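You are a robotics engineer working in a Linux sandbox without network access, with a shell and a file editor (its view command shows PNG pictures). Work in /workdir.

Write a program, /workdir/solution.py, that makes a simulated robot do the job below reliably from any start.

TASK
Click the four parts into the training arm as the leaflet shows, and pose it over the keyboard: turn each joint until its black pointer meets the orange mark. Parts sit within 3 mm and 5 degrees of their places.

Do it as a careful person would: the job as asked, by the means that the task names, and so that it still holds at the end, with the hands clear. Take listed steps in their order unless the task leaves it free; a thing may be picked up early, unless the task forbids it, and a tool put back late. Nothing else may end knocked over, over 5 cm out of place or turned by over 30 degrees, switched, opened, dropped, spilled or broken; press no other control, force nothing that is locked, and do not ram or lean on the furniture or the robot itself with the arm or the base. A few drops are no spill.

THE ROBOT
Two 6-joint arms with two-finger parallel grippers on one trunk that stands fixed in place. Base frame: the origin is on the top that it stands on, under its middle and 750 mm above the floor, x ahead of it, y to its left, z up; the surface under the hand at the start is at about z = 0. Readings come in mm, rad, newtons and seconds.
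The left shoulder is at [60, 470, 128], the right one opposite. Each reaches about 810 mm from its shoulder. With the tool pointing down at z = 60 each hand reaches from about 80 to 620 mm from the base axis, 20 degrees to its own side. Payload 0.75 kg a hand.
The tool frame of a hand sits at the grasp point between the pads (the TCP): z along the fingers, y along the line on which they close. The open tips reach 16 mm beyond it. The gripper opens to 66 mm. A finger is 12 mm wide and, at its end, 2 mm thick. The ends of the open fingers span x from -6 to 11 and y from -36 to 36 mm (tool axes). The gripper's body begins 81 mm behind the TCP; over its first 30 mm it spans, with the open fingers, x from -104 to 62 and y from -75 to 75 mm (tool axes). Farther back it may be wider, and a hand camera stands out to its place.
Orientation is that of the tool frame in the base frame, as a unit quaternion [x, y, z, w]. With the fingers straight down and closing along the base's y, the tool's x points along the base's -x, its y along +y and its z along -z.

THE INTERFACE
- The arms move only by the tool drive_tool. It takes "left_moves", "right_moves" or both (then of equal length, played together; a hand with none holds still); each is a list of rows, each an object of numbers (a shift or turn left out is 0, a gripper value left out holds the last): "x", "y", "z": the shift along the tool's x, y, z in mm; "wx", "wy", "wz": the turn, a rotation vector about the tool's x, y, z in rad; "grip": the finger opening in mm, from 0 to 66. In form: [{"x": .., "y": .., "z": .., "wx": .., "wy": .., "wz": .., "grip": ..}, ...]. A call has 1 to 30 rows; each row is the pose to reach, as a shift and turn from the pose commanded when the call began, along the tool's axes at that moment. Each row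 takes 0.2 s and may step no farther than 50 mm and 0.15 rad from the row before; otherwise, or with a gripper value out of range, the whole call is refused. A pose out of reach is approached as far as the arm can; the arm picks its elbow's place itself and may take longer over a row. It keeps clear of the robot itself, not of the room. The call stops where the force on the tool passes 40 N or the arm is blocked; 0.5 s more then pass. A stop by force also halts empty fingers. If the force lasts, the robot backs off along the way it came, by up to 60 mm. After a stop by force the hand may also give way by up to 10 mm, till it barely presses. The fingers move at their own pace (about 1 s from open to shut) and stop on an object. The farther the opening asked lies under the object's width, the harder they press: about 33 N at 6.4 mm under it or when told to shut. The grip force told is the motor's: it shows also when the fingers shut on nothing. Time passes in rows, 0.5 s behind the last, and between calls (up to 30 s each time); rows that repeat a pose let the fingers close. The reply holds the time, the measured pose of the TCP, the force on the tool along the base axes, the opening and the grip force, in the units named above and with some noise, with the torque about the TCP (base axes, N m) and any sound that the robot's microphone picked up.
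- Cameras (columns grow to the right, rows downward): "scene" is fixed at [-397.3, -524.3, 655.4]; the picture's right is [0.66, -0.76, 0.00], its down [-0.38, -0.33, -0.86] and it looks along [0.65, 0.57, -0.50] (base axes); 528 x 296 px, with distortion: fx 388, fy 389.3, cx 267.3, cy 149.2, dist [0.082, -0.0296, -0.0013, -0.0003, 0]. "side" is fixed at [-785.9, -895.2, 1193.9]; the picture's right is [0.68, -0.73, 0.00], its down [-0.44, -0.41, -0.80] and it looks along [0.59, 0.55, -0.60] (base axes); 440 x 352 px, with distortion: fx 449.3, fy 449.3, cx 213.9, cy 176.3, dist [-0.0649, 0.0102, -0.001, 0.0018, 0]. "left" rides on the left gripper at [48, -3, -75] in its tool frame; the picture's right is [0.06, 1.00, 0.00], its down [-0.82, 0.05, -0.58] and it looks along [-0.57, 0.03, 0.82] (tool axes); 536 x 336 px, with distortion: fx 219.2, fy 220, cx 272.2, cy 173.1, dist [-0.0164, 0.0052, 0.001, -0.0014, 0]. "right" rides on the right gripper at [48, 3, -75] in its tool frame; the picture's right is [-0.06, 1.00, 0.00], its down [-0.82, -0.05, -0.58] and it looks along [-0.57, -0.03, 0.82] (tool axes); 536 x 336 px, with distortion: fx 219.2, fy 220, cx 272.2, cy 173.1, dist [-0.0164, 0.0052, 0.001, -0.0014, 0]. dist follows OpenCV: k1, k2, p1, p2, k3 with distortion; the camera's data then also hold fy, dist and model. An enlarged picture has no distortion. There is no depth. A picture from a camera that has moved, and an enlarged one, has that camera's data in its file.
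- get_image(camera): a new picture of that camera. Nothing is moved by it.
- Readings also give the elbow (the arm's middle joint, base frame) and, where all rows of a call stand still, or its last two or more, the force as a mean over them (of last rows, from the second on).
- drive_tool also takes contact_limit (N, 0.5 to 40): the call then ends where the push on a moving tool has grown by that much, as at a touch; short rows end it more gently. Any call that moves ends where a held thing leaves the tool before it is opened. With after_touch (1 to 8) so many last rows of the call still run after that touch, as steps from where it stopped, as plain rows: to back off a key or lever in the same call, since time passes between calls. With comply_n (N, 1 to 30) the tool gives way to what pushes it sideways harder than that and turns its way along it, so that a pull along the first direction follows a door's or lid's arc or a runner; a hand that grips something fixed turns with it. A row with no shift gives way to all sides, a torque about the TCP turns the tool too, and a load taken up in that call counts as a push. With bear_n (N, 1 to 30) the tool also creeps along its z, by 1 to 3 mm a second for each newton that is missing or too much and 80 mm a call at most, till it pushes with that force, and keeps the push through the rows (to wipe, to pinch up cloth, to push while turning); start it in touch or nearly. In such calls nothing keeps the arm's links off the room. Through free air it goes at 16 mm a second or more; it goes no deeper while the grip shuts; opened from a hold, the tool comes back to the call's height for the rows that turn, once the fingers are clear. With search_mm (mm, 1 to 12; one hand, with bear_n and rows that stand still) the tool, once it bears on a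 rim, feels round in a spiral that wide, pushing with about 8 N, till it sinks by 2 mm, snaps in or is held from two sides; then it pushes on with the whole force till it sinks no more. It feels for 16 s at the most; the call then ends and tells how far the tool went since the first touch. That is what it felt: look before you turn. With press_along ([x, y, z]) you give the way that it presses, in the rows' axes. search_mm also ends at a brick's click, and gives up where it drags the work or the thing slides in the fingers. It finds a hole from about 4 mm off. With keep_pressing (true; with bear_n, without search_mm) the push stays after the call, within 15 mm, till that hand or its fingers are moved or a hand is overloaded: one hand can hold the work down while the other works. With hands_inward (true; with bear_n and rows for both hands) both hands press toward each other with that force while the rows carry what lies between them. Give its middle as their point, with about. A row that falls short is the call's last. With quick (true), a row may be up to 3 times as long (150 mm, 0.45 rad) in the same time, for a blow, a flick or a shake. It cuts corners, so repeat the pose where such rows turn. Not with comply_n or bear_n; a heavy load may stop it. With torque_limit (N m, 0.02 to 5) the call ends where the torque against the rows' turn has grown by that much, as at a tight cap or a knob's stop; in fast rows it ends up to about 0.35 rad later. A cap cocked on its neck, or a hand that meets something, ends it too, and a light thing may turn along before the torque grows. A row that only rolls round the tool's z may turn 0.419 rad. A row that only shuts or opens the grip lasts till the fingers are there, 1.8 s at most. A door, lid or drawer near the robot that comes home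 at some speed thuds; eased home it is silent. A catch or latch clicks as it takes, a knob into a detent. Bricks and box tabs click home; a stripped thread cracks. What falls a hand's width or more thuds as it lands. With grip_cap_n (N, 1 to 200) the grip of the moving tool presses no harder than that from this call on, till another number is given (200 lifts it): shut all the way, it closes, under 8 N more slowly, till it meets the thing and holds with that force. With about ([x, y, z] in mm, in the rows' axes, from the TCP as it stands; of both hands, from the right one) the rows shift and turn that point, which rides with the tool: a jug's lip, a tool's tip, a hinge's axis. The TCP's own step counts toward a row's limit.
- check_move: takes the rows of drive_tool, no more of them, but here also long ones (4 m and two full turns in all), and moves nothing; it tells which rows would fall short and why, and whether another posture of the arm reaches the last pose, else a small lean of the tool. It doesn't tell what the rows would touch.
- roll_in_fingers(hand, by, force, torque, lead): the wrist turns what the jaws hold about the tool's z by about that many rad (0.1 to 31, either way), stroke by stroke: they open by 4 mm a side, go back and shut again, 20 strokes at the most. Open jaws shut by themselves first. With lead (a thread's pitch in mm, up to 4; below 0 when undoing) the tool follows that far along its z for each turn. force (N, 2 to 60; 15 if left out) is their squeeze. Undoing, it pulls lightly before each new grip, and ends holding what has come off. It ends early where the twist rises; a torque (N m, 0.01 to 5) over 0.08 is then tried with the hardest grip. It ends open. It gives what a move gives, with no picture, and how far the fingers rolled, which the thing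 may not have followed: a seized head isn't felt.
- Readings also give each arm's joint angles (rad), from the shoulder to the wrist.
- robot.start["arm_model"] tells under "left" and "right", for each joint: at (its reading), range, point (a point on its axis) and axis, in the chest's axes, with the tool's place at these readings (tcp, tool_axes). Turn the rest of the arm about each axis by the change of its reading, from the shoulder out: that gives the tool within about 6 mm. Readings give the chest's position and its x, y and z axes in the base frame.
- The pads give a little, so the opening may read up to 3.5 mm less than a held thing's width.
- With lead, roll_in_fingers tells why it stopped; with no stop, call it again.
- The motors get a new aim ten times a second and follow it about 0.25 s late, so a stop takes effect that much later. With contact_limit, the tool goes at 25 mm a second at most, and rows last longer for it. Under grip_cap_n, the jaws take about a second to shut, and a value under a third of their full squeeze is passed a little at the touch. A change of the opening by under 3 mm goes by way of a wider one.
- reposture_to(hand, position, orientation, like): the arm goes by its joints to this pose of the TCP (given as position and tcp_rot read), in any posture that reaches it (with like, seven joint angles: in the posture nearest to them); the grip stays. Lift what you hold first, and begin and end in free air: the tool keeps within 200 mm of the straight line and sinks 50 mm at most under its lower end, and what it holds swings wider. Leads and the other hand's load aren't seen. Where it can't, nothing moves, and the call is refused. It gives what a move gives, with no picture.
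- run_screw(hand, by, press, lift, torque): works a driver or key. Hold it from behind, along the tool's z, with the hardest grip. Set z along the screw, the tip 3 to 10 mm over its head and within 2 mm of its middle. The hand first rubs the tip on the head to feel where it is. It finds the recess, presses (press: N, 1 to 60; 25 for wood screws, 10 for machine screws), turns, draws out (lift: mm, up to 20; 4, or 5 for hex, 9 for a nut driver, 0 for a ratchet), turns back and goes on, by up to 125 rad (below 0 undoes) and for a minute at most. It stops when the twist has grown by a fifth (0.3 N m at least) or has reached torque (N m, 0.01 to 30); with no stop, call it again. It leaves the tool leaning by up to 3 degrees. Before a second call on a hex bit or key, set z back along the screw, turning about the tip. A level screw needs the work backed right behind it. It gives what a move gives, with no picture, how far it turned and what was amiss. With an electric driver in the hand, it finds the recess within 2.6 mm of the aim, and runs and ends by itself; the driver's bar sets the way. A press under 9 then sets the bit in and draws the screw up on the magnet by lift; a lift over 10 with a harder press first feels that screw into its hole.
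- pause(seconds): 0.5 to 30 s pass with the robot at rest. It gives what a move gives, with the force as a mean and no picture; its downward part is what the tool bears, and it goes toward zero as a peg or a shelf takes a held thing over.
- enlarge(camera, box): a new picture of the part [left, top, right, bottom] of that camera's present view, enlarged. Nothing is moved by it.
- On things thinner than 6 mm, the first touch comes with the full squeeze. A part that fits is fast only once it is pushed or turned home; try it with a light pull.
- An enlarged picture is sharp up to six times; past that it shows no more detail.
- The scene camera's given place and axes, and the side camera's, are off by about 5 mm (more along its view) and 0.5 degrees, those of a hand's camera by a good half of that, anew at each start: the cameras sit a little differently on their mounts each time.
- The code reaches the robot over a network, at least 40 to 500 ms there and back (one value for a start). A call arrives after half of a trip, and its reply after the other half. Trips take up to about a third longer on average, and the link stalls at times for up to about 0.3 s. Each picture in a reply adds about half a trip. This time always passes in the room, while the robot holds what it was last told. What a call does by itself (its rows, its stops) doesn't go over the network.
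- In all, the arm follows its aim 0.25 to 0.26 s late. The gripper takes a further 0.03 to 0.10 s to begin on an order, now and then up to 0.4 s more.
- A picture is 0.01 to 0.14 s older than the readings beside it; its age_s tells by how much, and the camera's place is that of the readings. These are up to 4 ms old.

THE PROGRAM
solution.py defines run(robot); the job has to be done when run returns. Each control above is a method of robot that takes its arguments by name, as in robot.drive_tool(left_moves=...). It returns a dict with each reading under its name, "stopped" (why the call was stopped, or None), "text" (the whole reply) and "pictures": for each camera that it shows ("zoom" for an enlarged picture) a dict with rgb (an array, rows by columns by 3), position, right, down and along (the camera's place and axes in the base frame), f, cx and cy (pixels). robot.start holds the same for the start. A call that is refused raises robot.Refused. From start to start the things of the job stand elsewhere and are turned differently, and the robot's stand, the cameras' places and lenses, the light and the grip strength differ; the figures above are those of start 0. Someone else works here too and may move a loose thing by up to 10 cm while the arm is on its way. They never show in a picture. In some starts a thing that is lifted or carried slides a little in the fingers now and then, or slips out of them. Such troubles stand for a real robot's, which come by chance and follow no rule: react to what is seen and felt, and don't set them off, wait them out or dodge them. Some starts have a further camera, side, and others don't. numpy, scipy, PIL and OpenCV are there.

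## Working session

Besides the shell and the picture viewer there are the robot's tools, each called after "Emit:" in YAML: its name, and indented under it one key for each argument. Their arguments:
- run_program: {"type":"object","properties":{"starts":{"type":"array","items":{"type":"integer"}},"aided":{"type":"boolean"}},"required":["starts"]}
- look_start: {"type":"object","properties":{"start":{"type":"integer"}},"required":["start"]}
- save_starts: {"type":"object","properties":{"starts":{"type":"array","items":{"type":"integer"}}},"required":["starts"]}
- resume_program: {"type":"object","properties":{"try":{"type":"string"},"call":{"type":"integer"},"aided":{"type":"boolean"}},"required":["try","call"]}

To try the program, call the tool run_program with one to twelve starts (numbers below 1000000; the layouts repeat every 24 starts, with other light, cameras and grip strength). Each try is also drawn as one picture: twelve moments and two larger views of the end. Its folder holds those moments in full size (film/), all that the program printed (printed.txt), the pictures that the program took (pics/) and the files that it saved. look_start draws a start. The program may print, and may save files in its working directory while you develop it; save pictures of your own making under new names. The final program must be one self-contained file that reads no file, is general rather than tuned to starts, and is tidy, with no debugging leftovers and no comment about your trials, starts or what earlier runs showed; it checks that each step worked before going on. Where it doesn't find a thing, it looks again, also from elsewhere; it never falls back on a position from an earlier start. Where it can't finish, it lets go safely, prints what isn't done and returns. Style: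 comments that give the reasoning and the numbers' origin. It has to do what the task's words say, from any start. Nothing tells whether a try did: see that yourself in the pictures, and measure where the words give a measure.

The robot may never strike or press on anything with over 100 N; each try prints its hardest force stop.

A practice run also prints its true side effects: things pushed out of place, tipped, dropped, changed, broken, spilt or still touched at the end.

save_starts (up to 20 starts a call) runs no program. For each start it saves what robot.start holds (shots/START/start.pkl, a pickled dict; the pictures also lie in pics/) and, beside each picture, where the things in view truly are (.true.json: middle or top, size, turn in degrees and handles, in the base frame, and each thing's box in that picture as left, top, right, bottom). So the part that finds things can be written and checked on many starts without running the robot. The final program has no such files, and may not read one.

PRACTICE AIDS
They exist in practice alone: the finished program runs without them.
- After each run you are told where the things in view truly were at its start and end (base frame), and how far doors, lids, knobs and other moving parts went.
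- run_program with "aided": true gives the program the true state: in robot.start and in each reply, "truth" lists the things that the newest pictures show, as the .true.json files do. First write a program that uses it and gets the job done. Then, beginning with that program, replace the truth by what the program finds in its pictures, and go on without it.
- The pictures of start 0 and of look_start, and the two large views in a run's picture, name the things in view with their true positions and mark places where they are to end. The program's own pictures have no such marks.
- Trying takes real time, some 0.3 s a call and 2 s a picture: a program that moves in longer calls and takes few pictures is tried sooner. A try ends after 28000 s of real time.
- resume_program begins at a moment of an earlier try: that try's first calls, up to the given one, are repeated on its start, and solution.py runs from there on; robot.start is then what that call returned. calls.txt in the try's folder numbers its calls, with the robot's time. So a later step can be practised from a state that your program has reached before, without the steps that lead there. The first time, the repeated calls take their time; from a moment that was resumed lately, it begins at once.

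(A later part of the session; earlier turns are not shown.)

```bash
cd /workdir && cat src/10_geom.py src/20_arm.py src/90_run.py && cat dev.py mk.sh
```

```text
"""Clicks the four parts into the training arm and poses it over the keyboard.

The order is the leaflet's: radio receiver and battery pack into the plate; turret, shoulder, elbow
and wrist to their marks; then signal lamp and stylus into the end piece.

The left hand does the work and its camera the seeing. Its readings are off by up to 25 mm and a
socket leaves 0.5 mm a side, so it is first calibrated on the training arm's plate. Things are then
found by laying the outlines of simple models on the edges in its pictures. A part counts as in once
it has been heard to snap and is seen in its seat, a joint once its angle is seen to be the mark's.
Whatever has slipped, fallen or been moved is looked for anew, and the step is taken up from there.
"""

from contextlib import contextmanager, suppress
from copy import copy
from itertools import product

import cv2
import numpy as np
from scipy.optimize import least_squares
from scipy.spatial import ConvexHull
from scipy.spatial.transform import Rotation

inv, norm = np.linalg.inv, np.linalg.norm


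class Stuck(Exception):
    """A step that can't be done or can't be confirmed."""


# ---------------------------------------------------------------------------------------------
# Geometry. Poses are 4 x 4 matrices, lengths are mm.
# ---------------------------------------------------------------------------------------------

def frame(axes=np.eye(3), origin=(0, 0, 0)):
    T = np.eye(4)
    T[:3, :3], T[:3, 3] = axes, origin
    return T


def shift(x=0., y=0., z=0.):
    return frame(origin=(x, y, z))


def turn(axis, degrees):
    c, s = np.cos(np.radians(degrees)), np.sin(np.radians(degrees))
    i, j = {"x": (1, 2), "y": (2, 0), "z": (0, 1)}[axis]
    T = np.eye(4)
    T[i, i], T[i, j], T[j, i], T[j, j] = c, -s, s, c
    return T


def screw(six):
    """The pose for a shift and a rotation vector (rad)."""
    return frame(cv2.Rodrigues(np.array(six[3:], float))[0], six[:3])


def unscrew(T):
    return np.r_[T[:3, 3], Rotation.from_matrix(T[:3, :3]).as_rotvec()]


def apply(T, points):
    return np.asarray(points, float) @ T[:3, :3].T + T[:3, 3]


def between(A, B, share):
    return A @ screw(unscrew(inv(A) @ B) * share)


def apart(A, B):
    """How far two poses are from each other: mm and degrees."""
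    d = unscrew(inv(A) @ B)
    return norm(d[:3]), np.degrees(norm(d[3:]))


def heading(T):
    return np.degrees(np.arctan2(T[1, 0], T[0, 0]))


def pointing(point, yaw, lean=0.):
    """A tool pose, fingers down. The camera is on the side that `yaw` points away from; a positive
    lean swings it over the fingertips (at 30 degrees it looks straight down on them)."""
    return shift(*point) @ turn("z", yaw) @ turn("y", 180 + lean)


# ---------------------------------------------------------------------------------------------
# The robot's arms: kinematics, and their bulk as a set of balls.
# Joint order: heading of the arm, shoulder, elbow, forearm roll, wrist bend, tool roll.
# ---------------------------------------------------------------------------------------------

UPPER_ARM, FOREARM, WRIST_TO_TCP = 305.9, 300., 200.    # from robot.start["arm_model"]
CRANK = np.arctan2(60, 300)                             # the upper arm is bent forward by 60 mm
# The joints' ranges, less room for the error of the readings. The wrist stays bent, away from
# its singular pose, and the elbow stays short of straight.
JOINT_LOW = np.array([-2.9, -1.7, .42, -2.9, .3, -2.93])
JOINT_HIGH = np.array([2.9, 1.15, 2.9, 2.9, 2.1, 2.93])
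TIP = np.array([2.5, 0, 16])                            # between the fingertips, in tool axes
FLANGE = np.array([[0, 0, 1.], [0, 1, 0], [-1, 0, 0]])  # tool axes in the last link's axes


def forward(joints, shoulder):
    """Tool poses, elbows and wrists for rows of joint angles; `shoulder` is the pose of the arm's root."""
    q = np.atleast_2d(joints)
    out = np.c_[np.cos(q[:, 0]), np.sin(q[:, 0]), np.zeros(len(q))]
    lean = (q[:, 1] + CRANK)[:, None]
    elbow = UPPER_ARM * (np.sin(lean) * out + np.cos(lean) * [0, 0, 1])
    fore = Rotation.from_euler("ZY", np.c_[q[:, 0], q[:, 1] + q[:, 2] - np.pi / 2]).as_matrix()
    wrist = elbow + FOREARM * fore[:, :, 0]
    T = np.tile(np.eye(4), (len(q), 1, 1))
    T[:, :3, :3] = fore @ Rotation.from_euler("XYX", q[:, 3:]).as_matrix() @ FLANGE
    T[:, :3, 3] = wrist + WRIST_TO_TCP * T[:, :3, 2]
    return shoulder @ T, apply(shoulder, elbow), apply(shoulder, wrist)


def inverse(poses, shoulder):
    """Joint angles, elbow up, for tool poses. Out of reach, the arm comes out straight."""
    T = inv(shoulder) @ np.reshape(poses, (-1, 4, 4))
    d = T[:, :3, 3] - WRIST_TO_TCP * T[:, :3, 2]
    head, flat = np.arctan2(d[:, 1], d[:, 0]), np.hypot(d[:, 0], d[:, 1])
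    far = np.clip(norm(d, axis=1), 20, UPPER_ARM + FOREARM)
    spread = (UPPER_ARM ** 2 + far ** 2 - FOREARM ** 2) / (2 * UPPER_ARM * far)
    lean = np.arctan2(flat, d[:, 2]) - np.arccos(np.clip(spread, -1, 1))
    dip = np.arctan2(UPPER_ARM * np.cos(lean) - d[:, 2], flat - UPPER_ARM * np.sin(lean))
    fore = Rotation.from_euler("ZY", np.c_[head, dip]).as_matrix()
    G = fore.transpose(0, 2, 1) @ T[:, :3, :3] @ FLANGE.T
    return np.c_[head, lean - CRANK, dip - lean + CRANK + np.pi / 2,
                 np.arctan2(G[:, 1, 0], -G[:, 2, 0]), np.arccos(np.clip(G[:, 0, 0], -1, 1)),
                 np.arctan2(G[:, 0, 1], G[:, 0, 2])]


def in_range(joints):
    return np.all((joints > JOINT_LOW) & (joints < JOINT_HIGH), axis=-1)


def gripper_balls(opening):
    """Rows of x, y, z, radius in tool axes. A finger is a V that widens by 0.3 mm a side and
    thickens by 0.47 mm for each mm from its tip. The other balls are 4 mm fatter than the part."""
    balls = []
    for side in (-1, 1):
        for back in (3, 9, 17, 27, 40, 56, 74):
            r = min(1.5 + .235 * back, 15)
            for edge in (-1, 1):
                balls.append((2.5 + edge * max(5 + .3 * back - r, 3), side * (opening / 2 + r - .5), 16 - back, r))
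        balls += [(x, side * y, -97, 25) for x in (-7, 7) for y in (20, 42, 62)]    # the rail
    balls += [(40, 0, -90, 15), (57, 0, -86, 18),                                   # the camera
              (-48, 0, -135, 22), (-86, 0, -131, 33),                               # its bracket
              (-5, 0, -135, 34), (0, 0, -168, 34), (0, 0, -200, 36)]                # the motors
    return np.array(balls, float)


class Solid:
    """A box, or with `drum` a cylinder along its y, that the arms keep clear of."""

    def __init__(self, name, pose, low, high, drum=False):
        low, high = np.array(low, float), np.array(high, float)
        self.name, self.drum, self.half = name, drum, (high - low) / 2
        self.pose = pose @ shift(*(low + high) / 2)
        self.back = inv(self.pose)

    def distance(self, points):
        """How far outside these points are; below 0 inside."""
        local = np.abs(self.back[:3, :3] @ np.reshape(points, (-1, 3)).T + self.back[:3, 3:])
        if self.drum:
            local[0], local[2] = np.hypot(local[0], local[2]), 0
        over = local - self.half[:, None]
        return (norm(np.maximum(over, 0), axis=0) + np.minimum(over.max(axis=0), 0)).reshape(np.shape(points)[:-1])


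def clearance(joints, shoulder, tool_balls, solids):
    """For each row of joint angles, the gap between the arm and the nearest solid."""
    T, elbow, wrist = forward(joints, shoulder)
    tool = tool_balls[:, :3] @ T[:, :3, :3].transpose(0, 2, 1) + T[:, None, :3, 3]
    links = [a[:, None] + np.arange(first, 7)[:, None] / 7 * (b - a)[:, None]     # the upper arm's outer part, the forearm
             for a, b, first in ((shoulder[None, :3, 3], elbow, 4), (elbow, wrist, 0))]
    points = np.concatenate([tool] + links, axis=1)
    radii = np.r_[tool_balls[:, 3], [34] * 3, 40, [34] * 6]
    # Right over the shoulder the wrist has no clear heading, and the robot may choose another one.
    off_axis = norm((wrist - shoulder[:3, 3])[:, :2], axis=1) - 75
    return np.min([off_axis] + [(solid.distance(points) - radii).min(axis=1) for solid in solids], axis=0)


JOINT_REACH = np.array([450, 450, 400, 200, 220, 110.])     # mm of the hand's way for one rad


def joint_line(a, b, step):
    count = int(norm((b - a) * JOINT_REACH) / step) + 1
    return a + np.linspace(0, 1, count + 1)[1:, None] * (b - a)


def find_way(start, goal, gap_of, rng):
    """Corners of a free way in joint space, by two growing trees. It keeps 25 mm from everything,
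    or less if it must; near its ends it keeps what those have."""
    ends = np.array([start, goal])
    end_gaps = gap_of(ends) - 2

    def free(a, b, margin):
        q = joint_line(a, b, 12)
        way = norm((q[:, None] - ends) * JOINT_REACH, axis=2)
        return np.all(gap_of(q) >= np.minimum(margin, (end_gaps + .08 * way).min(axis=1)))

    def tightened(corners, margin):
        """Drawn taut like a string: a load is then carried low, and for a short time."""
        for share, k in product((.5, .5, .25, .25, .12), range(1, len(corners) - 1)):
            before, corner, after = corners[k - 1:k + 2]
            for towards in ((before + after) / 2, before, after):
                nearer = corner + share * (towards - corner)
                if free(before, nearer, margin) and free(nearer, after, margin):
                    corners[k] = nearer
                    break
        return corners

    for margin in (25, 15, 8):
        if free(start, goal, margin):
            return [start, goal]
        trees = [[[start]], [[goal]]]
        for tries in range(500):
            grow, other = trees[tries % 2], trees[1 - tries % 2]
            aim = start + rng.random() * (goal - start) + rng.normal(size=6) * [.3, .4, .4, .3, .4, .6]
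            aim = np.clip(aim, JOINT_LOW, JOINT_HIGH)
            stem = min(grow, key=lambda way: norm((way[-1] - aim) * JOINT_REACH))
            aim = stem[-1] + (aim - stem[-1]) * min(1, 160 / norm((aim - stem[-1]) * JOINT_REACH))
            if not free(stem[-1], aim, margin):
                continue
            grow.append(stem + [aim])
            meet = min(other, key=lambda way: norm((way[-1] - aim) * JOINT_REACH))
            if free(aim, meet[-1], margin):
                way = (grow[-1] + meet[::-1])[::-1 if tries % 2 else 1]
                corners = [way[0]]
                while len(way) > 1:
                    skip = next(k for k in range(len(way) - 1, 0, -1) if k == 1 or free(way[0], way[k], margin))
                    way = way[skip:]
                    corners.append(way[0])
                return tightened(corners, margin)
    return None


def run(robot):
    job = Job(robot)
    radio, battery, lamp, stylus = job.parts
    steps = [("finding the training arm and its marks", job.get_bearings)]
    steps += [("finding the " + part.name, job.find, part) for part in (stylus, lamp, radio, battery)]
    steps += [("clicking in the " + part.name, job.persist, job.click_in, part) for part in (radio, battery)]
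    steps += [("getting the lamp out from under the training arm's place", job.persist, job.uncover, lamp)]
    steps += [("turning the " + name, job.turn_to_mark, joint) for joint, name in enumerate(JOINTS)]
    for part in (lamp, stylus):
        steps += [("clicking in the " + part.name, job.persist, job.click_in, part),
                  ("checking the pointers after that", lambda: (job.see_arm(), job.turn_to_mark(3)))]
    for k, (_, step, *arguments) in enumerate(steps):
        for last_go in (False, True):
            try:
                step(*arguments)
                break
            except (Stuck, robot.Refused) as trouble:
                job.free_hand()
                if last_go:
                    return print("Not done: %s (%s)." % ("; ".join(step[0] for step in steps[k:]), trouble))
    print("Done.")

import pickle,time,os
from PIL import Image
np.set_printoptions(precision=1,suppress=True,linewidth=170)
TRUTH={}
LOG=open('log.txt','w')
def log(*a):
    LOG.write(" ".join(map(str,a))+"\n"); LOG.flush()
def draw(P,things,sc=1):
    im=cv2.resize(np.uint8(P.rgb),None,fx=sc,fy=sc,interpolation=cv2.INTER_CUBIC)
    for shapes,pose in things:
        for s in shapes:
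            if not s.colour: continue
            X,out=P.outline(s,pose)
            if not len(X): continue
            ok=P.visible(apply(pose,X),things,s); px=P.project(apply(pose,X))[ok]
            for u in px: cv2.circle(im,tuple(int(k) for k in np.round(((u+.5)*sc-.5)*16)),11,(0,255,255),-1,cv2.LINE_AA,4)
    return im
NFIT=[0]; NCALL=[0]; NOW=[0]
_fit=fit
def fit(scene,start,spread,reaches=(12,6,3,2),centre=None):
    import sys
    x,sh=_fit(scene,start,spread,reaches,centre); NFIT[0]+=1
    f=sys._getframe(1); who=f.f_code.co_name
    while who in('refine','fit_part','<genexpr>','<listcomp>','<lambda>'): f=f.f_back; who=f.f_code.co_name
    V=scene(x)[-4:]
    Image.fromarray(np.hstack([np.pad(draw(p,t),((0,336-p.rgb.shape[0]),(0,0),(0,0))) for p,t in V])).save('f%03d_%s.jpg'%(NFIT[0],who),quality=88)
    y=np.array(x)
    if len(y)==6: y[3:]=np.degrees(y[3:])
    log('  f%03d %s %.2f'%(NFIT[0],who,sh),np.round(y[14:] if len(y)>14 else y,2).tolist(),[p.number for p,_ in V])
    return x,sh
_pi=Picture.__init__; NPIC=[0]; PICS=[]
def _p(self,shot,hand):
    _pi(self,shot,hand); NPIC[0]+=1; self.number=NPIC[0]
    if KEEP: pickle.dump(dict(shot=shot,read=hand.read,opening=hand.opening,shoulder=hand.shoulder,told=hand.told_shoulder,offsets=hand.offsets,mount=hand.mount,hold=hand.hold,gains=hand.gains,name=hand.name),open('p%03d.pkl'%self.number,'wb'))
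Picture.__init__=_p; KEEP=True
class Spy:
    def __init__(s,robot): s.r=robot; s.start=robot.start; s.Refused=robot.Refused; s.take(robot.start)
    def take(s,r):
        for t in r.get('truth') or []: TRUTH[t['name']]=t
        NOW[0]=r.get('time_s',NOW[0])
        for l in r.get('text','').split('\n'):
            if 'heard' in l: log('   ** t%.1f'%NOW[0],l)
        if r.get('stopped'): log('   ** t%.1f stopped'%NOW[0],r['stopped'])
    def __getattr__(s,k):
        def call(**a):
            NCALL[0]+=1; r=getattr(s.r,k)(**a); s.take(r); return r
        return call
def tr(*names):
    return ' '.join('%s %s%s'%(t['name'].split()[-1],t['centre'] if 'now' not in t else '',[t[k] for k in ('yaw','tilt','now') if k in t]) for t in TRUTH.values() if any(n in t['name'] for n in names))
def show(v):
    if isinstance(v,Part): return v.name.split()[0]
    if isinstance(v,np.ndarray) and v.shape==(4,4): return '%s y%.1f t%.1f'%(v[:3,3],heading(v),np.degrees(np.arccos(np.clip(v[2,2],-1,1))))
    if isinstance(v,(np.ndarray,)): return str(v) if v.size<8 else '..'
    if isinstance(v,(list,tuple)): return '('+', '.join(map(show,v))+')' if len(v)<5 else '..'
    if isinstance(v,(float,np.floating)): return '%.2f'%v
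    return str(v) if isinstance(v,(int,str,bool,np.bool_,np.integer,type(None))) else '.'
def trace(cls,name,after=None):
    f=getattr(cls,name)
    def g(self,*a,**k):
        c0=NCALL[0]
        try: r=f(self,*a,**k)
        except Stuck as e:
            log('%s%s c%d-%d t%.0f STUCK %s'%(name,show(a),c0,NCALL[0],NOW[0],e)); raise
        if name=='change_to' and c0==NCALL[0]: return r
        log('%s%s c%d-%d t%.0f ->'%(name,show(a),c0,NCALL[0],NOW[0]),show(r),after(self,*a) if after else '')
        return r
    setattr(cls,name,g)
trace(Bench,'get_bearings',lambda b:'%s %s marks %s | %s'%(show(b.plate),b.angles,b.marks,tr('training')))
trace(Bench,'rough_angles'); trace(Bench,'read_mark'); trace(Bench,'likely_places')
trace(Bench,'see_arm',lambda b:'%s | %s'%(b.angles,tr('training')))
trace(Bench,'survey',lambda b:show(b.rack))
trace(Bench,'identify',lambda b,p,_:'%s | %s'%(show(p.pose),tr(p.name)))
_fs=find_slab
def find_slab(*a):
    r=_fs(*a); log('  slab',show(r)); return r
for n in ('swing','plan','get_at','covered','change_to','calibrate_right','pick','put','press_in','drop_in','inspect','free_hand','press_home','persist','release','set_down','recover'):
    trace(Job,n,lambda b,*a:'hand %s g%.1f'%(show(b.hand.pose),b.hand.opening))
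trace(Job,'check_hold',lambda b:show(b.hand.hold))

def state(b):
    h=b.left
    return dict(cal=(h.shoulder,h.offsets,h.mount),gains=h.gains,b={k:getattr(b,k) for k in ('plate','site','angles','marks','rack','end')},parts=[{k:getattr(p,k) for k in ('pose','lost','seated','clicked')} for p in b.parts])
def checkpoint(cls,name):
    f=getattr(cls,name)
    def g(self,*a,**k):
        if not self.hand.part and self.marks is not None: pickle.dump(state(self),open('state%d.pkl'%NCALL[0],'wb'))
        return f(self,*a,**k)
    setattr(cls,name,g)
for n in ('get_at','bring','turn_to_mark','press_home','inspect','see_arm'): checkpoint(Job,n)
def restore(robot,run,call):
    import glob
    d=pickle.load(open(glob.glob('/workdir/runs/%s/state%d.pkl'%(run,call))[0],'rb')); NCALL[0]=call
    robot=Spy(robot); s0=pickle.load(open('/workdir/shots/%d/start.pkl'%int(run.split('start')[1]),'rb')) if 'arm_model' not in robot.start else None
    if s0: robot.start=dict(robot.start,arm_model=s0['arm_model'])
    if 'left_position' not in robot.start: robot.start=dict(robot.start,**{k:v for k,v in robot.pause(seconds=.5).items() if k.startswith(('left','right','chest'))})
    b=Job(robot); b.hand.shoulder,b.hand.offsets,b.hand.mount=d['cal']; b.site=d['b']['plate']; b.__dict__.update(d['b']); b.hand.spare=0.; b.hand.gains=d.get('gains',np.ones(3))
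    for p,v in zip(b.parts,d['parts']): p.__dict__.update(v)
    return b
_run=run
def run(robot):
    t0=time.time(); global print
    _print=print; print=log
    try: _run(Spy(robot))
    finally: print=_print; log('real %.0f s'%(time.time()-t0),tr('training','radio','battery','lamp','stylus'))
_drive=Hand.drive
def _d(self,joints,grip=None,**o):
    q0=self.joints; r=_drive(self,joints,grip,**o); goal=forward(np.array(joints)[-1],self.shoulder)[0][0]; mm,deg=apart(self.pose,goal)
    if not o and (mm>20 or deg>4): log('   !! c%d short %.0f mm %.1f deg; q0'%(NCALL[0],mm,deg),np.round(q0,2).tolist(),'goal',np.round(np.array(joints)[-1],2).tolist(),'now',np.round(self.joints,2).tolist(),r['text'].split('time_s')[0][:300].replace('\n',' '))
    return r
Hand.drive=_d
trace(Bench,'see_plate',lambda b:show(b.plate))
_lower=Hand.lower
def _l(self,point,goal,within=1.,step=3.):
    rows=[]; line=self.line
    def spy(*a,**k):
        r=line(*a,**k); rows.append('%s F%s'%(np.round(goal-apply(self.pose,point),1).tolist(),np.round(self.force).astype(int).tolist())); return r
    self.line=spy; m0=goal-apply(self.pose,point)
    try: _lower(self,point,goal,within,step)
    finally:
        del self.line
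        if len(rows)>8: log('   ~~ c%d lower'%NCALL[0],np.round(m0,1).tolist(),' '.join(rows),'q',np.round(self.joints,2).tolist())
Hand.lower=_l
#!/bin/bash
cd /workdir; cat src/*.py dev.py $1 > solution.py
```

```bash
cd /workdir && cat src/25_vision.py src/30_things.py
```

```text
# ---------------------------------------------------------------------------------------------
# Seeing. A thing is a list of convex shapes; its pose is found by laying their outlines on the
# edges in one picture or several.
# ---------------------------------------------------------------------------------------------

def ramp(value, zero, one):
    return np.clip((value - zero) / (one - zero), 0, 1)


def likeness(rgb, colour):
    """How much pixels look like a colour of the kit, 0 to 1. Log ratios of the channels stay the
    same in light and shade: (red, blue) against green is about (.35, -.2) for the desk, (1.5, 0)
    for red, (.7, -1) for orange, (.2, -1.4) for yellow, (-.8, -.7) for green, (.4, .65) for purple."""
    log = np.log(rgb + 10.)
    red, blue = log[..., 0] - log[..., 1], log[..., 2] - log[..., 1]
    if colour == "bright":
        return ramp(log[..., 2], 2.3, 5.6)
    if colour == "any":
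        return np.ones_like(red)
    if colour == "red":
        return ramp(red, .75, 1.1)
    if colour == "orange":
        return ramp(red, .4, .55) * ramp(blue, -.45, -.7)
    if colour == "yellow":
        return ramp(blue, -.65, -.95) * ramp(red, .55, .42)
    if colour == "yellowish":       # a thin line of yellow, blurred with what lies round it
        return ramp(-blue - np.abs(red), .2, .45)
    if colour == "green":
        return ramp(red, -.2, -.45) * ramp(blue, -.1, -.25)
    if colour == "purple":
        return ramp(blue, .12, .35) * ramp(red, -.05, .1)
    plain = ramp(red, .3, .15) * ramp(red, -.3, -.15) * ramp(blue, .3, .15) * ramp(blue, -.7, -.45)
    if colour == "white":
        return plain * ramp(rgb[..., 1], 40, 255)
    if colour == "black":
        return .5 * plain * ramp(rgb[..., 1], 170, 10) + .5 * ramp(log[..., 0], 5.2, 3.)
    return plain


def block(low, high, bevel=0.):
    """The corners of a box, with rounded edges if there is a bevel."""
    corners = np.array(np.meshgrid(*zip(np.add(low, bevel), np.subtract(high, bevel)))).reshape(3, -1).T
    if not bevel:
        return corners
    outward = np.array(np.meshgrid((0, 1), (0, 1), (0, 1))).reshape(3, -1).T[1:]
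    outward = outward / norm(outward, axis=1, keepdims=True)
    return np.vstack([c + bevel * outward * np.sign(c - corners.mean(axis=0)) for c in corners])


def lathe(*rings):
    """Points of a round body about z, from pairs of radius and height."""
    a = np.linspace(0, 2 * np.pi, 36, endpoint=False)
    return np.vstack([np.c_[r * np.cos(a), r * np.sin(a), np.full(36, z)] for r, z in rings])


class Shape:
    """The hull of some points. Its outline is sought where it has a colour: that colour lies
    inside the outline, or round it for a `hole`. A flat shape hides nothing."""

    def __init__(self, points, colour=None, hole=False):
        self.points, self.colour, self.hole = np.array(points, float), colour, hole
        self.planes = None
        if np.linalg.matrix_rank(self.points - self.points[0], 1e-3) == 3:
            self.planes = np.unique(ConvexHull(self.points).equations.round(5), axis=0)

    def hides(self, eye, points):
        if self.planes is None:
            return np.zeros(len(points), bool)
        outside = points @ self.planes[:, :3].T + self.planes[:, 3] + .25   # what lies on it shows
        rate = (eye - points) @ self.planes[:, :3].T + 1e-9
        cross = -outside / rate
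        return np.where(rate < 0, cross, 0).max(axis=1) < np.where(rate > 0, cross, 1).min(axis=1)


def facing_shapes(shapes, pose):
    """All but the labels on the far side of the body (the first shape); the pose is in the camera's frame."""
    return [shape for shape in shapes if shape.planes is not None
            or not shapes[0].hides(inv(pose)[:3, 3], shape.points.mean(axis=0, keepdims=True))[0]]


class Picture:
    """An enlarged picture of a hand's camera, with the readings that belong to it."""

    def __init__(self, shot, hand):
        self.rgb = cv2.GaussianBlur(np.float32(shot["rgb"] * hand.gains), (0, 0), .7)
        self.f, self.centre = shot["f"], np.array([shot["cx"], shot["cy"]])
        self.size = np.array(self.rgb.shape[1::-1])
        self.hand, self.readings, self.opening = hand, hand.joints - hand.offsets, hand.opening
        self.riders = [(finger_shapes(hand.opening), np.eye(4))]        # in tool axes
        if hand.part:
            self.riders.append((unsought(hand.part.shapes), hand.hold))

    @property
    def camera(self):
        return forward(self.readings + self.hand.offsets, self.hand.shoulder)[0][0] @ self.hand.mount

    def facing(self, things):
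        """Things (pairs of shapes and pose) in the camera's frame, and what rides on the hand."""
        return [(shapes, back @ pose) for group, back in ((things, inv(self.camera)), (self.riders, inv(self.hand.mount)))
                for shapes, pose in group]

    def project(self, points):
        """Pixels of points in the camera's frame."""
        return self.centre + self.f * points[..., :2] / np.maximum(points[..., 2:], 1)

    def shows(self, pixels, border=4):
        return np.all((pixels > border) & (pixels < self.size - 1 - border), axis=-1)

    def sample(self, pixels):
        """Colours at a table of pixels."""
        u, v = np.float32(pixels).transpose(2, 0, 1)
        return cv2.remap(self.rgb, u, v, cv2.INTER_LINEAR, borderMode=cv2.BORDER_REPLICATE)

    def outline(self, shape, pose, step=4.):
        """Points along a shape's outline, in its own frame, and the way out in the picture."""
        seen = apply(pose, shape.points)
        if seen[:, 2].min() < 5:
            return np.zeros((0, 3)), np.zeros((0, 2))
        pixels = self.project(seen)
        a = cv2.convexHull(np.float32(pixels), returnPoints=False).ravel()
        b = np.roll(a, -1)
        side = pixels[b] - pixels[a]
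        length = norm(side, axis=1) + 1e-9
        ends = np.cumsum(length)
        edge_on = cv2.contourArea(np.float32(pixels[a])) < 2 * ends[-1]     # under 4 pixels wide
        way = np.arange(step / 2, 0 if edge_on else ends[-1], step)
        k = np.searchsorted(ends, way)
        back = ((ends[k] - way) / length[k])[:, None]
        out = side[k, ::-1] * [1, -1] / length[k, None]
        return back * shape.points[a[k]] + (1 - back) * shape.points[b[k]], -out if shape.hole else out

    def colour_at(self, points, colour, hiding=()):
        """How much points of the room look like a colour, and which of them show."""
        seen = apply(inv(self.camera), points).reshape(-1, 3)
        shown = self.visible(seen, self.facing(hiding))
        u, v = np.int32(np.round(self.project(seen[shown]))).T
        like = np.zeros(len(seen))
        like[shown] = likeness(self.rgb[v, u], colour)
        return like.reshape(np.shape(points)[:-1]), shown.reshape(np.shape(points)[:-1])

    def visible(self, points, things, but=None):
        """Which points (camera's frame) show, among things given as pairs of shapes and pose."""
        shown = self.shows(self.project(points))
        for shapes, pose in things:
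            back = inv(pose)
            for shape in shapes:
                if shape is not but and shown.any():
                    shown[shown] = ~shape.hides(back[:3, 3], apply(back, points[shown]))
        return shown

    def edges(self, pixels, out, colour, reach):
        """For each pixel, how far along `out` the colour ends, and how clear that edge is."""
        steps = np.arange(-reach - 4, reach + 4.1, .5)
        rgb = self.sample(pixels[:, None] + steps[:, None] * out[:, None])
        like, root = likeness(rgb, colour), np.sqrt(rgb)
        slope = norm(root[:, 6:-10] - root[:, 10:-6], axis=2)
        change = .3 if colour == "any" else np.maximum(like[:, 3:-13] - like[:, 13:-3], 0)
        score = np.sqrt(change) * slope / (slope + 1.5)
        rows = np.arange(len(pixels))[:, None]
        best = np.argmax(score * np.exp(-.3 * (steps[8:-8] / reach) ** 2), axis=1)[:, None]
        # The edge lies where the two colours are mixed half and half.
        near = rgb[rows, best + np.arange(2, 15)]
        jump = near[:, :2].mean(axis=1) - near[:, -2:].mean(axis=1)
        fall = np.maximum(np.einsum("nsc,nc->ns", near[:, :-1] - near[:, 1:], jump), 0) ** 2 + 1e-9
        fine = fall @ np.arange(-2.75, 2.8, .5) / fall.sum(axis=1)
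        return steps[8 + best[:, 0]] + fine, ramp(score[rows, best][:, 0], .05, .3)


def fit(scene, start, spread, reaches=(12, 6, 3, 2), centre=None):
    """The numbers for which scene(numbers), a list of pictures with their things (shapes, and pose
    in the camera's frame), matches best. `spread` says how far they may lie from `centre` (the
    start, if there is none). Gives the numbers and the share of the outlines that was found."""
    x, spread = np.array(start, float), np.array(spread, float)
    centre = x.copy() if centre is None else np.array(centre, float)
    share = 0.
    for reach in reaches:
        found = []
        for i, (picture, things) in enumerate(scene(x)):
            for j, (shapes, pose) in enumerate(things):
                for shape in (shape for shape in facing_shapes(shapes, pose) if shape.colour):
                    points, out = picture.outline(shape, pose)
                    shown = picture.visible(apply(pose, points), things, shape)
                    if shown.any():
                        points, out = points[shown], out[shown]
                        pixels = picture.project(apply(pose, points))
                        way, clear = picture.edges(pixels, out, shape.colour, reach)
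                        found.append((i, j, points, out, pixels + way[:, None] * out, clear))
        if not found:
            return x, 0.

        def misses(x):
            views = scene(x)
            return np.concatenate([np.sum((views[i][0].project(apply(views[i][1][j][1], points)) - edge) * out, axis=1)
                                   for i, j, points, out, edge, _ in found])

        clear = np.concatenate([f[-1] for f in found])
        miss, scale = misses(x), max(reach / 4, .6)
        slopes = np.array([misses(x + d) - miss for d in np.diag(spread * 1e-3)]).T * 1e3
        step = np.zeros(len(x))
        for sweep in range(6):
            # Neighbouring edge points err together, so ten of them count as one of half a pixel.
            weight = clear / (1 + ((miss + slopes @ step) / (scale * (1 + 4 * .4 ** sweep))) ** 2) / (7 * scale ** 2)
            step = -np.linalg.solve(slopes.T * weight @ slopes + np.eye(len(x)),
                                    slopes.T @ (weight * miss) + (x - centre) / spread)
        x = x + step * spread
        share = np.mean(clear * (np.abs(misses(x)) < 1.5))
    return x, share


def best_fit(fits):
    """Of pairs of a pose and the share of its outline that was found, the best."""
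    return max(fits, key=lambda pair: pair[1])


def unsought(shapes):
    """The same shapes, only to hide others."""
    shapes = [copy(shape) for shape in shapes]
    for shape in shapes:
        shape.colour = None
    return shapes


CELL = 3.       # mm, of the maps of the desk


def desk_map(pictures, hiding, height, measure):
    """A level over the desk as the pictures show it: the cells' places, the mean of measure(rgb)
    over the pictures in which no `hiding` thing (shapes and pose) is in the way, and their number."""
    cells = np.stack(np.meshgrid(np.arange(-90, 640, CELL), np.arange(-330, 560, CELL), height, indexing="ij"),
                     axis=-1)[:, :, 0]
    total, count = np.zeros((2,) + cells.shape[:2], np.float32)
    for picture in pictures:
        seen = apply(inv(picture.camera), cells)
        shown = picture.visible(seen.reshape(-1, 3), picture.facing(hiding)).reshape(count.shape)
        if shown.any():
            total[shown] += measure(picture.sample(picture.project(seen))[shown])
            count += shown
    return cells, total / np.maximum(count, 1), count


def find_slab(cells, evidence, half, yaws):
    """Where a rectangle lies on a map of evidence for (above 0) and against it: pose and merit."""
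    steps = np.arange(-60, 61) * CELL
    around = np.stack(np.meshgrid(steps, steps, 0, indexing="ij"), axis=-1)[:, :, 0]
    best = None, -np.inf
    for yaw in yaws:
        beyond = (np.abs(apply(turn("z", -yaw), around)[..., :2]) - half).max(axis=-1)
        stencil = np.float32(beyond < -3) - ((beyond > 3) & (beyond < 25))
        merit = cv2.filter2D(np.float32(evidence), -1, stencil, borderType=cv2.BORDER_CONSTANT)
        merit /= np.abs(stencil).sum()
        if merit.max() > best[1]:
            best = shift(*cells.reshape(-1, 3)[merit.argmax(), :2]) @ turn("z", yaw), merit.max()
    return best


def stencils(picture, shapes, pose, scale):
    """How a thing would show (pose in the camera's frame) in the picture scaled down: a mask for
    each colour, one for the thing with a rim round it, and where their corner lies."""
    eye, shapes = inv(pose)[:3, 3], facing_shapes(shapes, pose)
    outlines = [picture.project(apply(pose, shape.points)) * scale for shape in shapes]
    corner = np.floor(np.vstack(outlines).min(axis=0)) - 7
    canvas = np.zeros(np.int32(np.vstack(outlines).max(axis=0) - corner + 8)[::-1], np.uint8)
    middles = [shape.points.mean(axis=0) for shape in shapes]
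    for k in sorted(range(len(shapes)), key=lambda k: (shapes[k].planes is None, -norm(middles[k] - eye))):
        cv2.fillConvexPoly(canvas, cv2.convexHull(np.int32((outlines[k] - corner) * 8)), k + 1, shift=3)
    masks = {colour: np.float32(np.isin(canvas, [k + 1 for k, s in enumerate(shapes) if s.colour == colour]))
             for colour in {shape.colour for shape in shapes} - {None, "any"}}
    return masks, cv2.dilate(canvas, np.ones((11, 11))) > 0, corner


def match(pictures, shapes, poses, middle, shifts):
    """Of these poses, each with any of these shifts, the one whose colours the pictures bear out
    best. The bright colours count threefold: shadows and other things are black too."""
    merit = np.zeros((len(poses), len(shifts)))
    for picture in pictures:
        back = inv(picture.camera)
        scale = min(1., apply(back @ poses[0], middle)[2] / picture.f)     # a pixel to the mm
        rgb = cv2.resize(picture.rgb, None, fx=scale, fy=scale, interpolation=cv2.INTER_AREA)
        likes = {shape.colour: np.float32(likeness(rgb, shape.colour)) for shape in shapes}
        for k, pose in enumerate(poses):
            masks, window, corner = stencils(picture, shapes, back @ pose, scale)
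            at = picture.project(apply(back, apply(pose, middle) + np.r_[[[0, 0, 0]], shifts])) * scale
            u, v = np.int32(np.round(at[1:] - at[0] + corner)).T + np.array(window.shape[::-1])[:, None] // 2
            inside = (u >= 0) & (u < rgb.shape[1]) & (v >= 0) & (v < rgb.shape[0])
            for colour, mask in masks.items():
                stencil = np.float32((mask - mask[window].mean()) * window)
                answer = cv2.filter2D(likes[colour], -1, stencil / (norm(stencil) + 1e-6))[v[inside], u[inside]]
                merit[k, inside] += answer * np.abs(answer) * (1 if colour == "black" else 3)
    k, j = np.unravel_index(merit.argmax(), merit.shape)
    return shift(*shifts[j]) @ poses[k]


# ---------------------------------------------------------------------------------------------
# The kit, measured in enlarged pictures. The plate's frame lies on the desk under the plate's
# middle, with x toward the keyboard; a part's frame lies under its foot.
# ---------------------------------------------------------------------------------------------

PLATE_TOP = 26.
TURRET_AT = 22.                         # the turret's axis, ahead of the plate's middle
SHOULDER_HEIGHT, UPPER_LINK, FORE_LINK = 100., 130., 120.
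END_TOP, SOCKET_AT, HOLE_AT = 10.5, 54., 82.     # on the end piece, from the wrist's axis
JOINTS = ("turret", "shoulder", "elbow", "wrist")
SCALES = ((-45, 135), (-30, 75), (-75, 45), (-75, 75))      # degrees; the dials have a tick every 15


def patch(x, y, half_x, half_y, z):
    return block((x - half_x, y - half_y, z), (x + half_x, y + half_y, z))[::2]


def finger_shapes(opening, colour=None):
    """The outline of the last 36 mm is sought; the rest only hides things."""
    def section(side, back):
        inner, outer = side * (opening / 2 + .3), side * (opening / 2 + 1.3 + .45 * back)
        return [(x, y, 16 - back) for x, y in ((-2.6 - .16 * back, inner), (7.6 + .31 * back, inner),
                                               (-2.6 - .2 * back, outer), (7.6 + .2 * back, outer))]
    return [Shape(section(side, a) + section(side, b), tint)
            for side in (-1, 1) for a, b, tint in ((0, 36, colour), (30, 85, None))]


def link_shapes(x, half):
    """A fork, a beam and the drum of the next joint."""
    drum = apply(shift(x) @ turn("x", 90), lathe((23.3, -16.2), (23.9, -15.6), (23.9, 15.6), (23.3, 16.2)))
    return FORK + [Shape(block((38, -half, -half), (x - 20, half, half))), Shape(drum, "purple")]


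FORK = [Shape(block((-9, y - 1.5, -9), (30, y + 1.5, 9))) for y in (-19.5, 19.5)] + \
       [Shape(block((29, -20.5, -12), (37, 20.5, 12)))]
PLATE = [Shape(patch(0, 0, 74.15, 74.15, PLATE_TOP), "white"),
         Shape(patch(-50, 36, 14.45, 25.45, PLATE_TOP), "white", hole=True),
         Shape(patch(-50, -42, 8.45, 15.45, PLATE_TOP), "white", hole=True)]
PLATE_BODY = [Shape(block((-74, -74, 0), (74, 74, PLATE_TOP)))]
END_PIECE = FORK + [Shape([p + (x, y, 0) for x in (42.5, 93) for y in (-11, 11)
                           for p in lathe((3, -END_TOP), (3, END_TOP))[::3]], "purple"),
                    Shape(patch(SOCKET_AT, 0, 6.45, 6.45, END_TOP), "bright", hole=True),
                    Shape(apply(shift(HOLE_AT), lathe((4.45, END_TOP))), "bright", hole=True)]
LINKS = [[Shape(lathe((32.9, 26.6), (32.9, 40.6), (31.9, 41.6)), "purple"), Shape(block((-14, -14, 42), (14, 14, 80))),
          Shape(apply(shift(z=SHOULDER_HEIGHT), link_shapes(0, 1)[-1].points), "purple")],
         link_shapes(UPPER_LINK, 14), link_shapes(FORE_LINK, 12), END_PIECE]


def link_frames(plate, angles):
    """Frames of turret, upper link, fore link and end piece: y along the joint, x along the link."""
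    turret = plate @ shift(TURRET_AT) @ turn("z", angles[0])
    upper = turret @ shift(z=SHOULDER_HEIGHT) @ turn("y", angles[1] - 90)
    fore = upper @ shift(UPPER_LINK) @ turn("y", angles[2] + 90)
    return turret, upper, fore, fore @ shift(FORE_LINK) @ turn("y", angles[3])


def training_arm_solids(plate, angles):
    turret, upper, fore, end = link_frames(plate, angles)
    solids = [Solid("plate", plate, (-75, -75, 0), (75, 75, PLATE_TOP)),
              Solid("turret", turret @ turn("x", 90), (-33, 26, -33), (33, 42, 33), drum=True),
              Solid("turret", turret, (-15, -15, 40), (15, 15, 80))]
    for name, link, length, half in (("upper link", upper, 110, 14), ("fore link", fore, 100, 12),
                                     ("end piece", end, 97, 12)):
        solids += [Solid(name, link, (-24, -22, -24), (24, 22, 24), drum=True),
                   Solid(name, link, (0, -22, -half - 1), (40, 22, half + 1)),
                   Solid(name, link, (40, -half - 1, -half), (length, half + 1, half))]
    return solids


def furniture_solids(plate):
    """Room left for what else is on this bench, from the plate, and for the robot's own mast."""
    base = np.eye(4)
    return [Solid("desk", base, (-900, -1500, -100), (1500, 1500, 0)),
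            Solid("keyboard", plate, (256, -240, 0), (440, 240, 34)),
            Solid("cables", plate, (215, -365, 0), (440, -295, 40)),
            Solid("monitor", plate, (400, -260, 0), (600, 260, 520)),
            Solid("computer", plate, (195, -490, 0), (600, -360, 350)),
            Solid("mouse", plate @ shift(125, -265) @ turn("z", -8), (-58, -32, 0), (58, 32, 39)),
            Solid("leaflet", plate @ shift(95, -495, 115) @ turn("y", -54), (-145, -185, -8), (145, 185, 22)),
            Solid("leaflet", plate, (95, -680, 0), (185, -313, 115)),
            Solid("fans", plate, (110, 300, 0), (300, 450, 90)),
            Solid("mast", base @ turn("x", 90), (-55, 0, -55), (55, 110, 55), drum=True),
            Solid("mast", base @ turn("y", -14), (-28, -50, 100), (28, 50, 700))]
```

```bash
cd /workdir && cat src/35_parts.py src/50_hand.py; cat odd.sh lg.sh
```

```text
RACK = [Shape(block((-124.6, -34.5, 0), (124.6, 34.5, 17)), "plain"),
        Shape(apply(shift(100), lathe((8, 17), (8, 80))))]      # the tube that the stylus stands in


def solids_of(name, shapes, pose):
    return [Solid(name, pose, shape.points.min(axis=0), shape.points.max(axis=0))
            for shape in shapes if shape.planes is not None]


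class Part:
    """colour: the bright one that tells it from other things. middle: the height of what is looked at.
    rests: the ways it may lie. holds: where the fingertips go (a height on its axis, how far they
    reach past that, the frame whose y they close along, the width there).
    seat: its place on the plate or, if `on_end`, on the end piece. depth: how far it goes
    in. turns: the turns that leave it the same."""

    def __init__(self, name, shapes, colour, middle, rests, holds, on_end, seat, depth, turns, most_lean):
        self.name, self.shapes, self.colour, self.middle = name, shapes, colour, np.array([0, 0, middle])
        self.on_end, self.seat, self.depth, self.most_lean = on_end, seat, depth, most_lean
        self.turns = [turn("z", degrees) for degrees in turns]
        self.skin = np.vstack([shape.points for shape in shapes])
        self.top = np.array([0, 0, self.skin[:, 2].max()])
        self.rests = [self.resting(rest) for rest in rests]
        grasps = [(shift(z=z) @ across @ turn("y", lean) @ turn("z", flip) @ shift(-TIP[0], 0, past - TIP[2]), width)
                  for z, past, across, width in holds for lean in range(0, 360, 5) for flip in (0, 180)]
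        self.grasps, self.widths = map(np.array, zip(*grasps))
        self.points = np.vstack([list(product(*map(np.linspace, shape.points.min(axis=0), shape.points.max(axis=0),
                                                   (2, 2, 4)))) for shape in shapes if shape.planes is not None])
        self.pose = None        # where it was last seen lying
        self.lost = True        # it has to be looked for, near that pose first
        self.seated = self.clicked = False
        self.doubts = np.zeros(len(self.grasps))    # what a grasp costs extra since one like it has failed

    def resting(self, turned):
        """Its pose when it is turned like this and lies on the desk with its middle over the origin."""
        pose = turned @ shift(*-self.middle)
        return shift(z=-apply(pose, self.skin)[:, 2].min()) @ pose

    def signs(self, rgb):
        """What gives it away from afar. The battery is mostly black, like much else here, and its
        stripe is two pixels wide, so that counts many times over."""
        if self.shapes[-1].planes is None:
            return 6 * likeness(rgb, "yellowish") + .3 * ramp(likeness(rgb, "black"), .15, .45)
        return likeness(rgb, self.colour)


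def kit():
    """The four parts in the leaflet's order. Every socket leaves 0.5 mm a side."""
    upright, along_x, along_z = np.eye(4), turn("z", 90), turn("x", 90)
    all_round = [turn("z", degrees) for degrees in range(0, 180, 15)]
    radio = Part("radio receiver",
                 [Shape(block((-15, -7.9, 0), (15, 7.9, 34.5), 1.5), "green"),
                  Shape(lathe((2.7, 34.5), (1.9, 50)), "black")], "green", 18,
                 [upright, turn("x", 90), turn("y", 90)],
                 [(25, 6, along_x, 30), (18, 3, along_x, 30), (25, 5, upright, 16)],
                 False, shift(-50, -42, PLATE_TOP - 12) @ turn("z", 90), 12, (0, 180), 42)
    battery = Part("battery pack",
                   [Shape(block((-24.8, -13.7, 0), (24.8, 13.7, 36.3), 1.6), "black")] +
                   [Shape(block((-24, y, 27.6), (24, y, 35))[:4], "yellow") for y in (-13.8, 13.8)], "yellow", 18,
                   [upright, turn("x", 90), turn("y", 90), turn("x", 180)],
                   [(25, 6, along_x, 50), (18, 5, along_x, 50), (18, 5, upright, 28), (18, 5, along_z, 36)],
                   False, shift(-50, 36, PLATE_TOP - 12) @ turn("z", 90), 12, (0, 180), 42)
    lamp = Part("signal lamp",
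                [Shape(block((-5.9, -5.9, 0), (5.9, 5.9, 10), .6), "black"), Shape(lathe((9.8, 10), (9.8, 18.4)), "black"),
                 Shape(lathe((8.9, 18.4), (8.9, 26.5), (8.5, 29.2), (5, 31)), "red")], "red", 18,
                [upright, turn("y", 90), turn("x", 180)], [(15.5, 3.5, across, 19.5) for across in all_round],
                True, shift(SOCKET_AT, 0, END_TOP - 10), 10, range(0, 360, 90), 16)
    stylus = Part("stylus",
                  [Shape(lathe((1.6, 0), (3.9, 9), (3.9, 60.7)), "any"),
                   Shape(lathe((7.54, 60.7), (7.54, 84.6), (7, 85.8)), "yellow")], "yellow", 73,
                  [shift(z=0), turn("y", 86)], [(69, 3.5, across, 15) for across in all_round],
                  True, shift(HOLE_AT, 0, END_TOP - 61.5), 61.5, range(0, 360, 30), 65)
    stylus.rests[0] = shift(z=20)       # it stands only in the rack's tube
    return radio, battery, lamp, stylus


# ---------------------------------------------------------------------------------------------
# Moving a hand. Poses are true ones: the joints' readings, put right by their offsets.
# ---------------------------------------------------------------------------------------------

ROW_KEYS = ("x", "y", "z", "wx", "wy", "wz")


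class Hand:
    def __init__(self, robot, name):
        self.robot, self.name, self.rng = robot, name, np.random.default_rng(0)
        start = robot.start
        self.told_shoulder = shift(*np.add(start["arm_model"][name]["point"][1], start["chest position"]))
        self.shoulder, self.offsets = self.told_shoulder, np.zeros(6)
        self.spare = 15.                    # mm more room that it gets as long as it isn't calibrated
        self.gains = np.ones(3)             # the white balance of its camera
        # The arm's own pedestal and column, with the room that check_move shows the robot to keep round them.
        foot = shift(*self.shoulder[:2, 3]) @ turn("x", 90)
        self.foot = [Solid("foot", foot, (-r, 0, -r), (r, top, r), drum=True) for r, top in ((108, 88), (68, 198))]
        self.part = self.hold = self.width = None       # what it holds, its pose in tool axes and its width
        self.snaps = 0                      # how many the microphone has heard
        self.note(start)
        self.lens = robot.get_image(camera=name)["pictures"][name]
        axes = Rotation.from_matrix(np.c_[self.lens["right"], self.lens["down"], self.lens["along"]])
        self.mount = self.told_mount = inv(self.read) @ frame(axes.as_matrix(), self.lens["position"])

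    def note(self, reply):
        self.read = frame(Rotation.from_quat(reply[self.name + "_tcp_rot"]).as_matrix(),
                          reply[self.name + "_position"])
        self.opening = reply[self.name + "_grip_width"]
        self.force = np.array(reply[self.name + "_ft_force"])
        self.snaps += "snap" in reply.get("text", "")
        self.reply = reply
        return reply

    @property
    def joints(self):
        return inverse(self.read, self.told_shoulder)[0] + self.offsets

    @property
    def pose(self):
        return forward(self.joints, self.shoulder)[0][0]

    def gaps(self, joints, solids, opening=None):
        balls = gripper_balls(self.opening if opening is None else opening)
        if self.part:
            balls = np.r_[balls, np.insert(apply(self.hold, self.part.points), 3, 1., axis=1)]
        return clearance(joints, self.shoulder, balls, solids + self.foot) - self.spare

    def room(self, poses, solids, opening=None):
        """The gap at each of these tool poses; far below 0 where the arm can't take it."""
        joints = inverse(poses, self.shoulder)
        room, able = np.full(len(joints), -100.), in_range(joints)
        if able.any():
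            room[able] = self.gaps(joints[able], solids, opening)
        return room

    def bare(self):
        """The same hand without its load, to ask for its own room."""
        hand = copy(self)
        hand.part = None
        return hand

    def bulk(self):
        """This arm as the other one has to keep clear of it."""
        _, elbow, wrist = forward(self.joints, self.shoulder)
        ends = np.r_[elbow, wrist, self.shoulder[None, :3, 3]]
        return [Solid("arm", self.pose, (-130, -100, -240), (90, 100, 30)),
                Solid("arm", np.eye(4), ends.min(axis=0) - 45, ends.max(axis=0) + 45)]

    def drive(self, joints, grip=None, **options):
        """One call through rows of true joint angles. The rows count from the present reading, so
        what the command is ahead of the soft arm stays as it is."""
        rows = []
        for T in forward(np.asarray(joints) - self.offsets, self.told_shoulder)[0]:
            rows.append(dict(zip(ROW_KEYS, map(float, unscrew(inv(self.read) @ T)))))
            if grip is not None:
                rows[-1]["grip"] = float(grip)
        try:
            reply = self.note(self.robot.drive_tool(**{self.name + "_moves": rows}, **options))
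        except self.robot.Refused as refusal:
            raise Stuck("a move was refused: %s" % refusal)
        if reply["stopped"] and not options:
            raise Stuck("the %s arm was stopped: %s" % (self.name, reply["stopped"]))
        return reply

    def follow(self, corners, grip=None):
        """Along a way in joint space, in calls that turn the tool by less than half a turn. False if
        the robot holds back on the way, as it does to keep clear of itself."""
        rows = [corners[0]]
        for corner in corners[1:]:
            for q in joint_line(rows[-1], corner, 4):
                mm, degrees = apart(*forward([rows[-1], q], self.shoulder)[0])
                if mm > 30 or degrees > 5.5:
                    rows.append(q)
            rows += [corner] * 2            # the arm follows late and would cut the corner
        for first in range(0, len(rows) - 1, 18):      # each call begins by catching up with the last one
            these = rows[first:first + 19]
            self.drive(these, grip)
            mm, degrees = apart(self.pose, forward(these[-1], self.shoulder)[0][0])
            if mm > 30 or degrees > 6:
                return False
        return True

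    def go(self, goal, solids, grip=None):
        """Round the solids to a pose; False if there is no way."""
        joints, opening = inverse(goal, self.shoulder)[0], max(self.opening, grip or 0)
        way = in_range(joints) and find_way(self.joints, joints, lambda q: self.gaps(q, solids, opening), self.rng)
        return bool(way) and self.follow(way, grip)

    def line(self, goal, step=20., grip=None, rest=0, **options):
        """Straight to a pose, `step` mm a row, then `rest` rows that stand still."""
        start = self.pose
        mm, degrees = apart(start, goal)
        count = min(int(max(mm / step, degrees / 5)) + 1, 30 - rest)
        poses = [between(start, goal, (k + 1) / count) for k in range(count)] + [goal] * rest
        return self.drive(inverse(poses, self.shoulder), grip, **options)

    def settle(self, goal, within=1.5, step=10., tries=4):
        """To a pose by the readings. Friction leaves the arm up to 5 mm short, so each call adds
        what is still missing."""
        for _ in range(tries):
            self.line(goal, step, rest=1)
            if apart(self.pose, goal)[0] < within:
                return

    def lower(self, point, goal, within=1., step=3.):
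        """Bring a point of the tool down to a place, or till a part snaps in. The tool isn't turned,
        nor sent back up for less than 2.5 mm: either winds up the command against friction, which
        then lets go with a jump of about that size."""
        snaps = self.snaps
        for _ in range(12):
            miss = goal - apply(self.pose, point)
            if self.snaps > snaps or norm(miss[:2]) < within and miss[2] > -within / 2:
                return
            self.line(shift(*miss[:2], miss[2] - np.clip(miss[2], 0, 2.5)) @ self.pose, step, rest=1)
        if norm(miss[:2]) > 5 or miss[2] < -7:
            raise Stuck("the hand doesn't get down to its place")

    def fingers(self, opening, **options):
        return self.note(self.robot.drive_tool(**{self.name + "_moves": [{"grip": float(opening)}] * 2}, **options))

    def picture(self, point, zoom):
        """An enlarged picture round a point."""
        seen = apply(inv(self.pose @ self.mount), point)
        size = np.array(self.lens["rgb"].shape[1::-1])
        half = size / zoom / 2
        middle = [self.lens["cx"], self.lens["cy"]] + self.lens["f"] * seen[:2] / max(seen[2], 1)
        middle = np.clip(middle, half, size - half)
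        reply = self.robot.enlarge(camera=self.name, box=[float(v) for v in np.r_[middle - half, middle + half]])
        return Picture(reply["pictures"]["zoom"], self)
#!/bin/bash
for r in /workdir/runs/$1*; do echo "== $(basename $r) snaps $(grep -c 'heard: snap' $r/log.txt) $(grep -h '^Done\|^Not done' $r/log.txt | cut -c1-40) $(tail -1 $r/log.txt | cut -c1-11) swings $(grep -c ^swing $r/log.txt) surveys $(grep -c ^survey $r/log.txt)"
grep -h '!!\|STUCK\|stopped\|-> False\|thud\|^put\|inspect.*None' $r/log.txt | grep -v "it sank and bears" | sed 's/ hand \[.*//' | cut -c1-${2:-150} | head -${3:-12}; done
#!/bin/bash
# lg.sh run [from-pattern]: compact log
sed -n "/${2:-.}/,\$p" /workdir/runs/$1/log.txt | grep -v "f... \(identify\|check_hold\|see_end\)\|^read_mark\|^release\|^click_in" | sed 's/ hand \[.*//; s/leaflet \[[^]]*\]\[[^]]*\]//; s/ stopped stopped in row.*//' | cut -c1-${3:-140}
```

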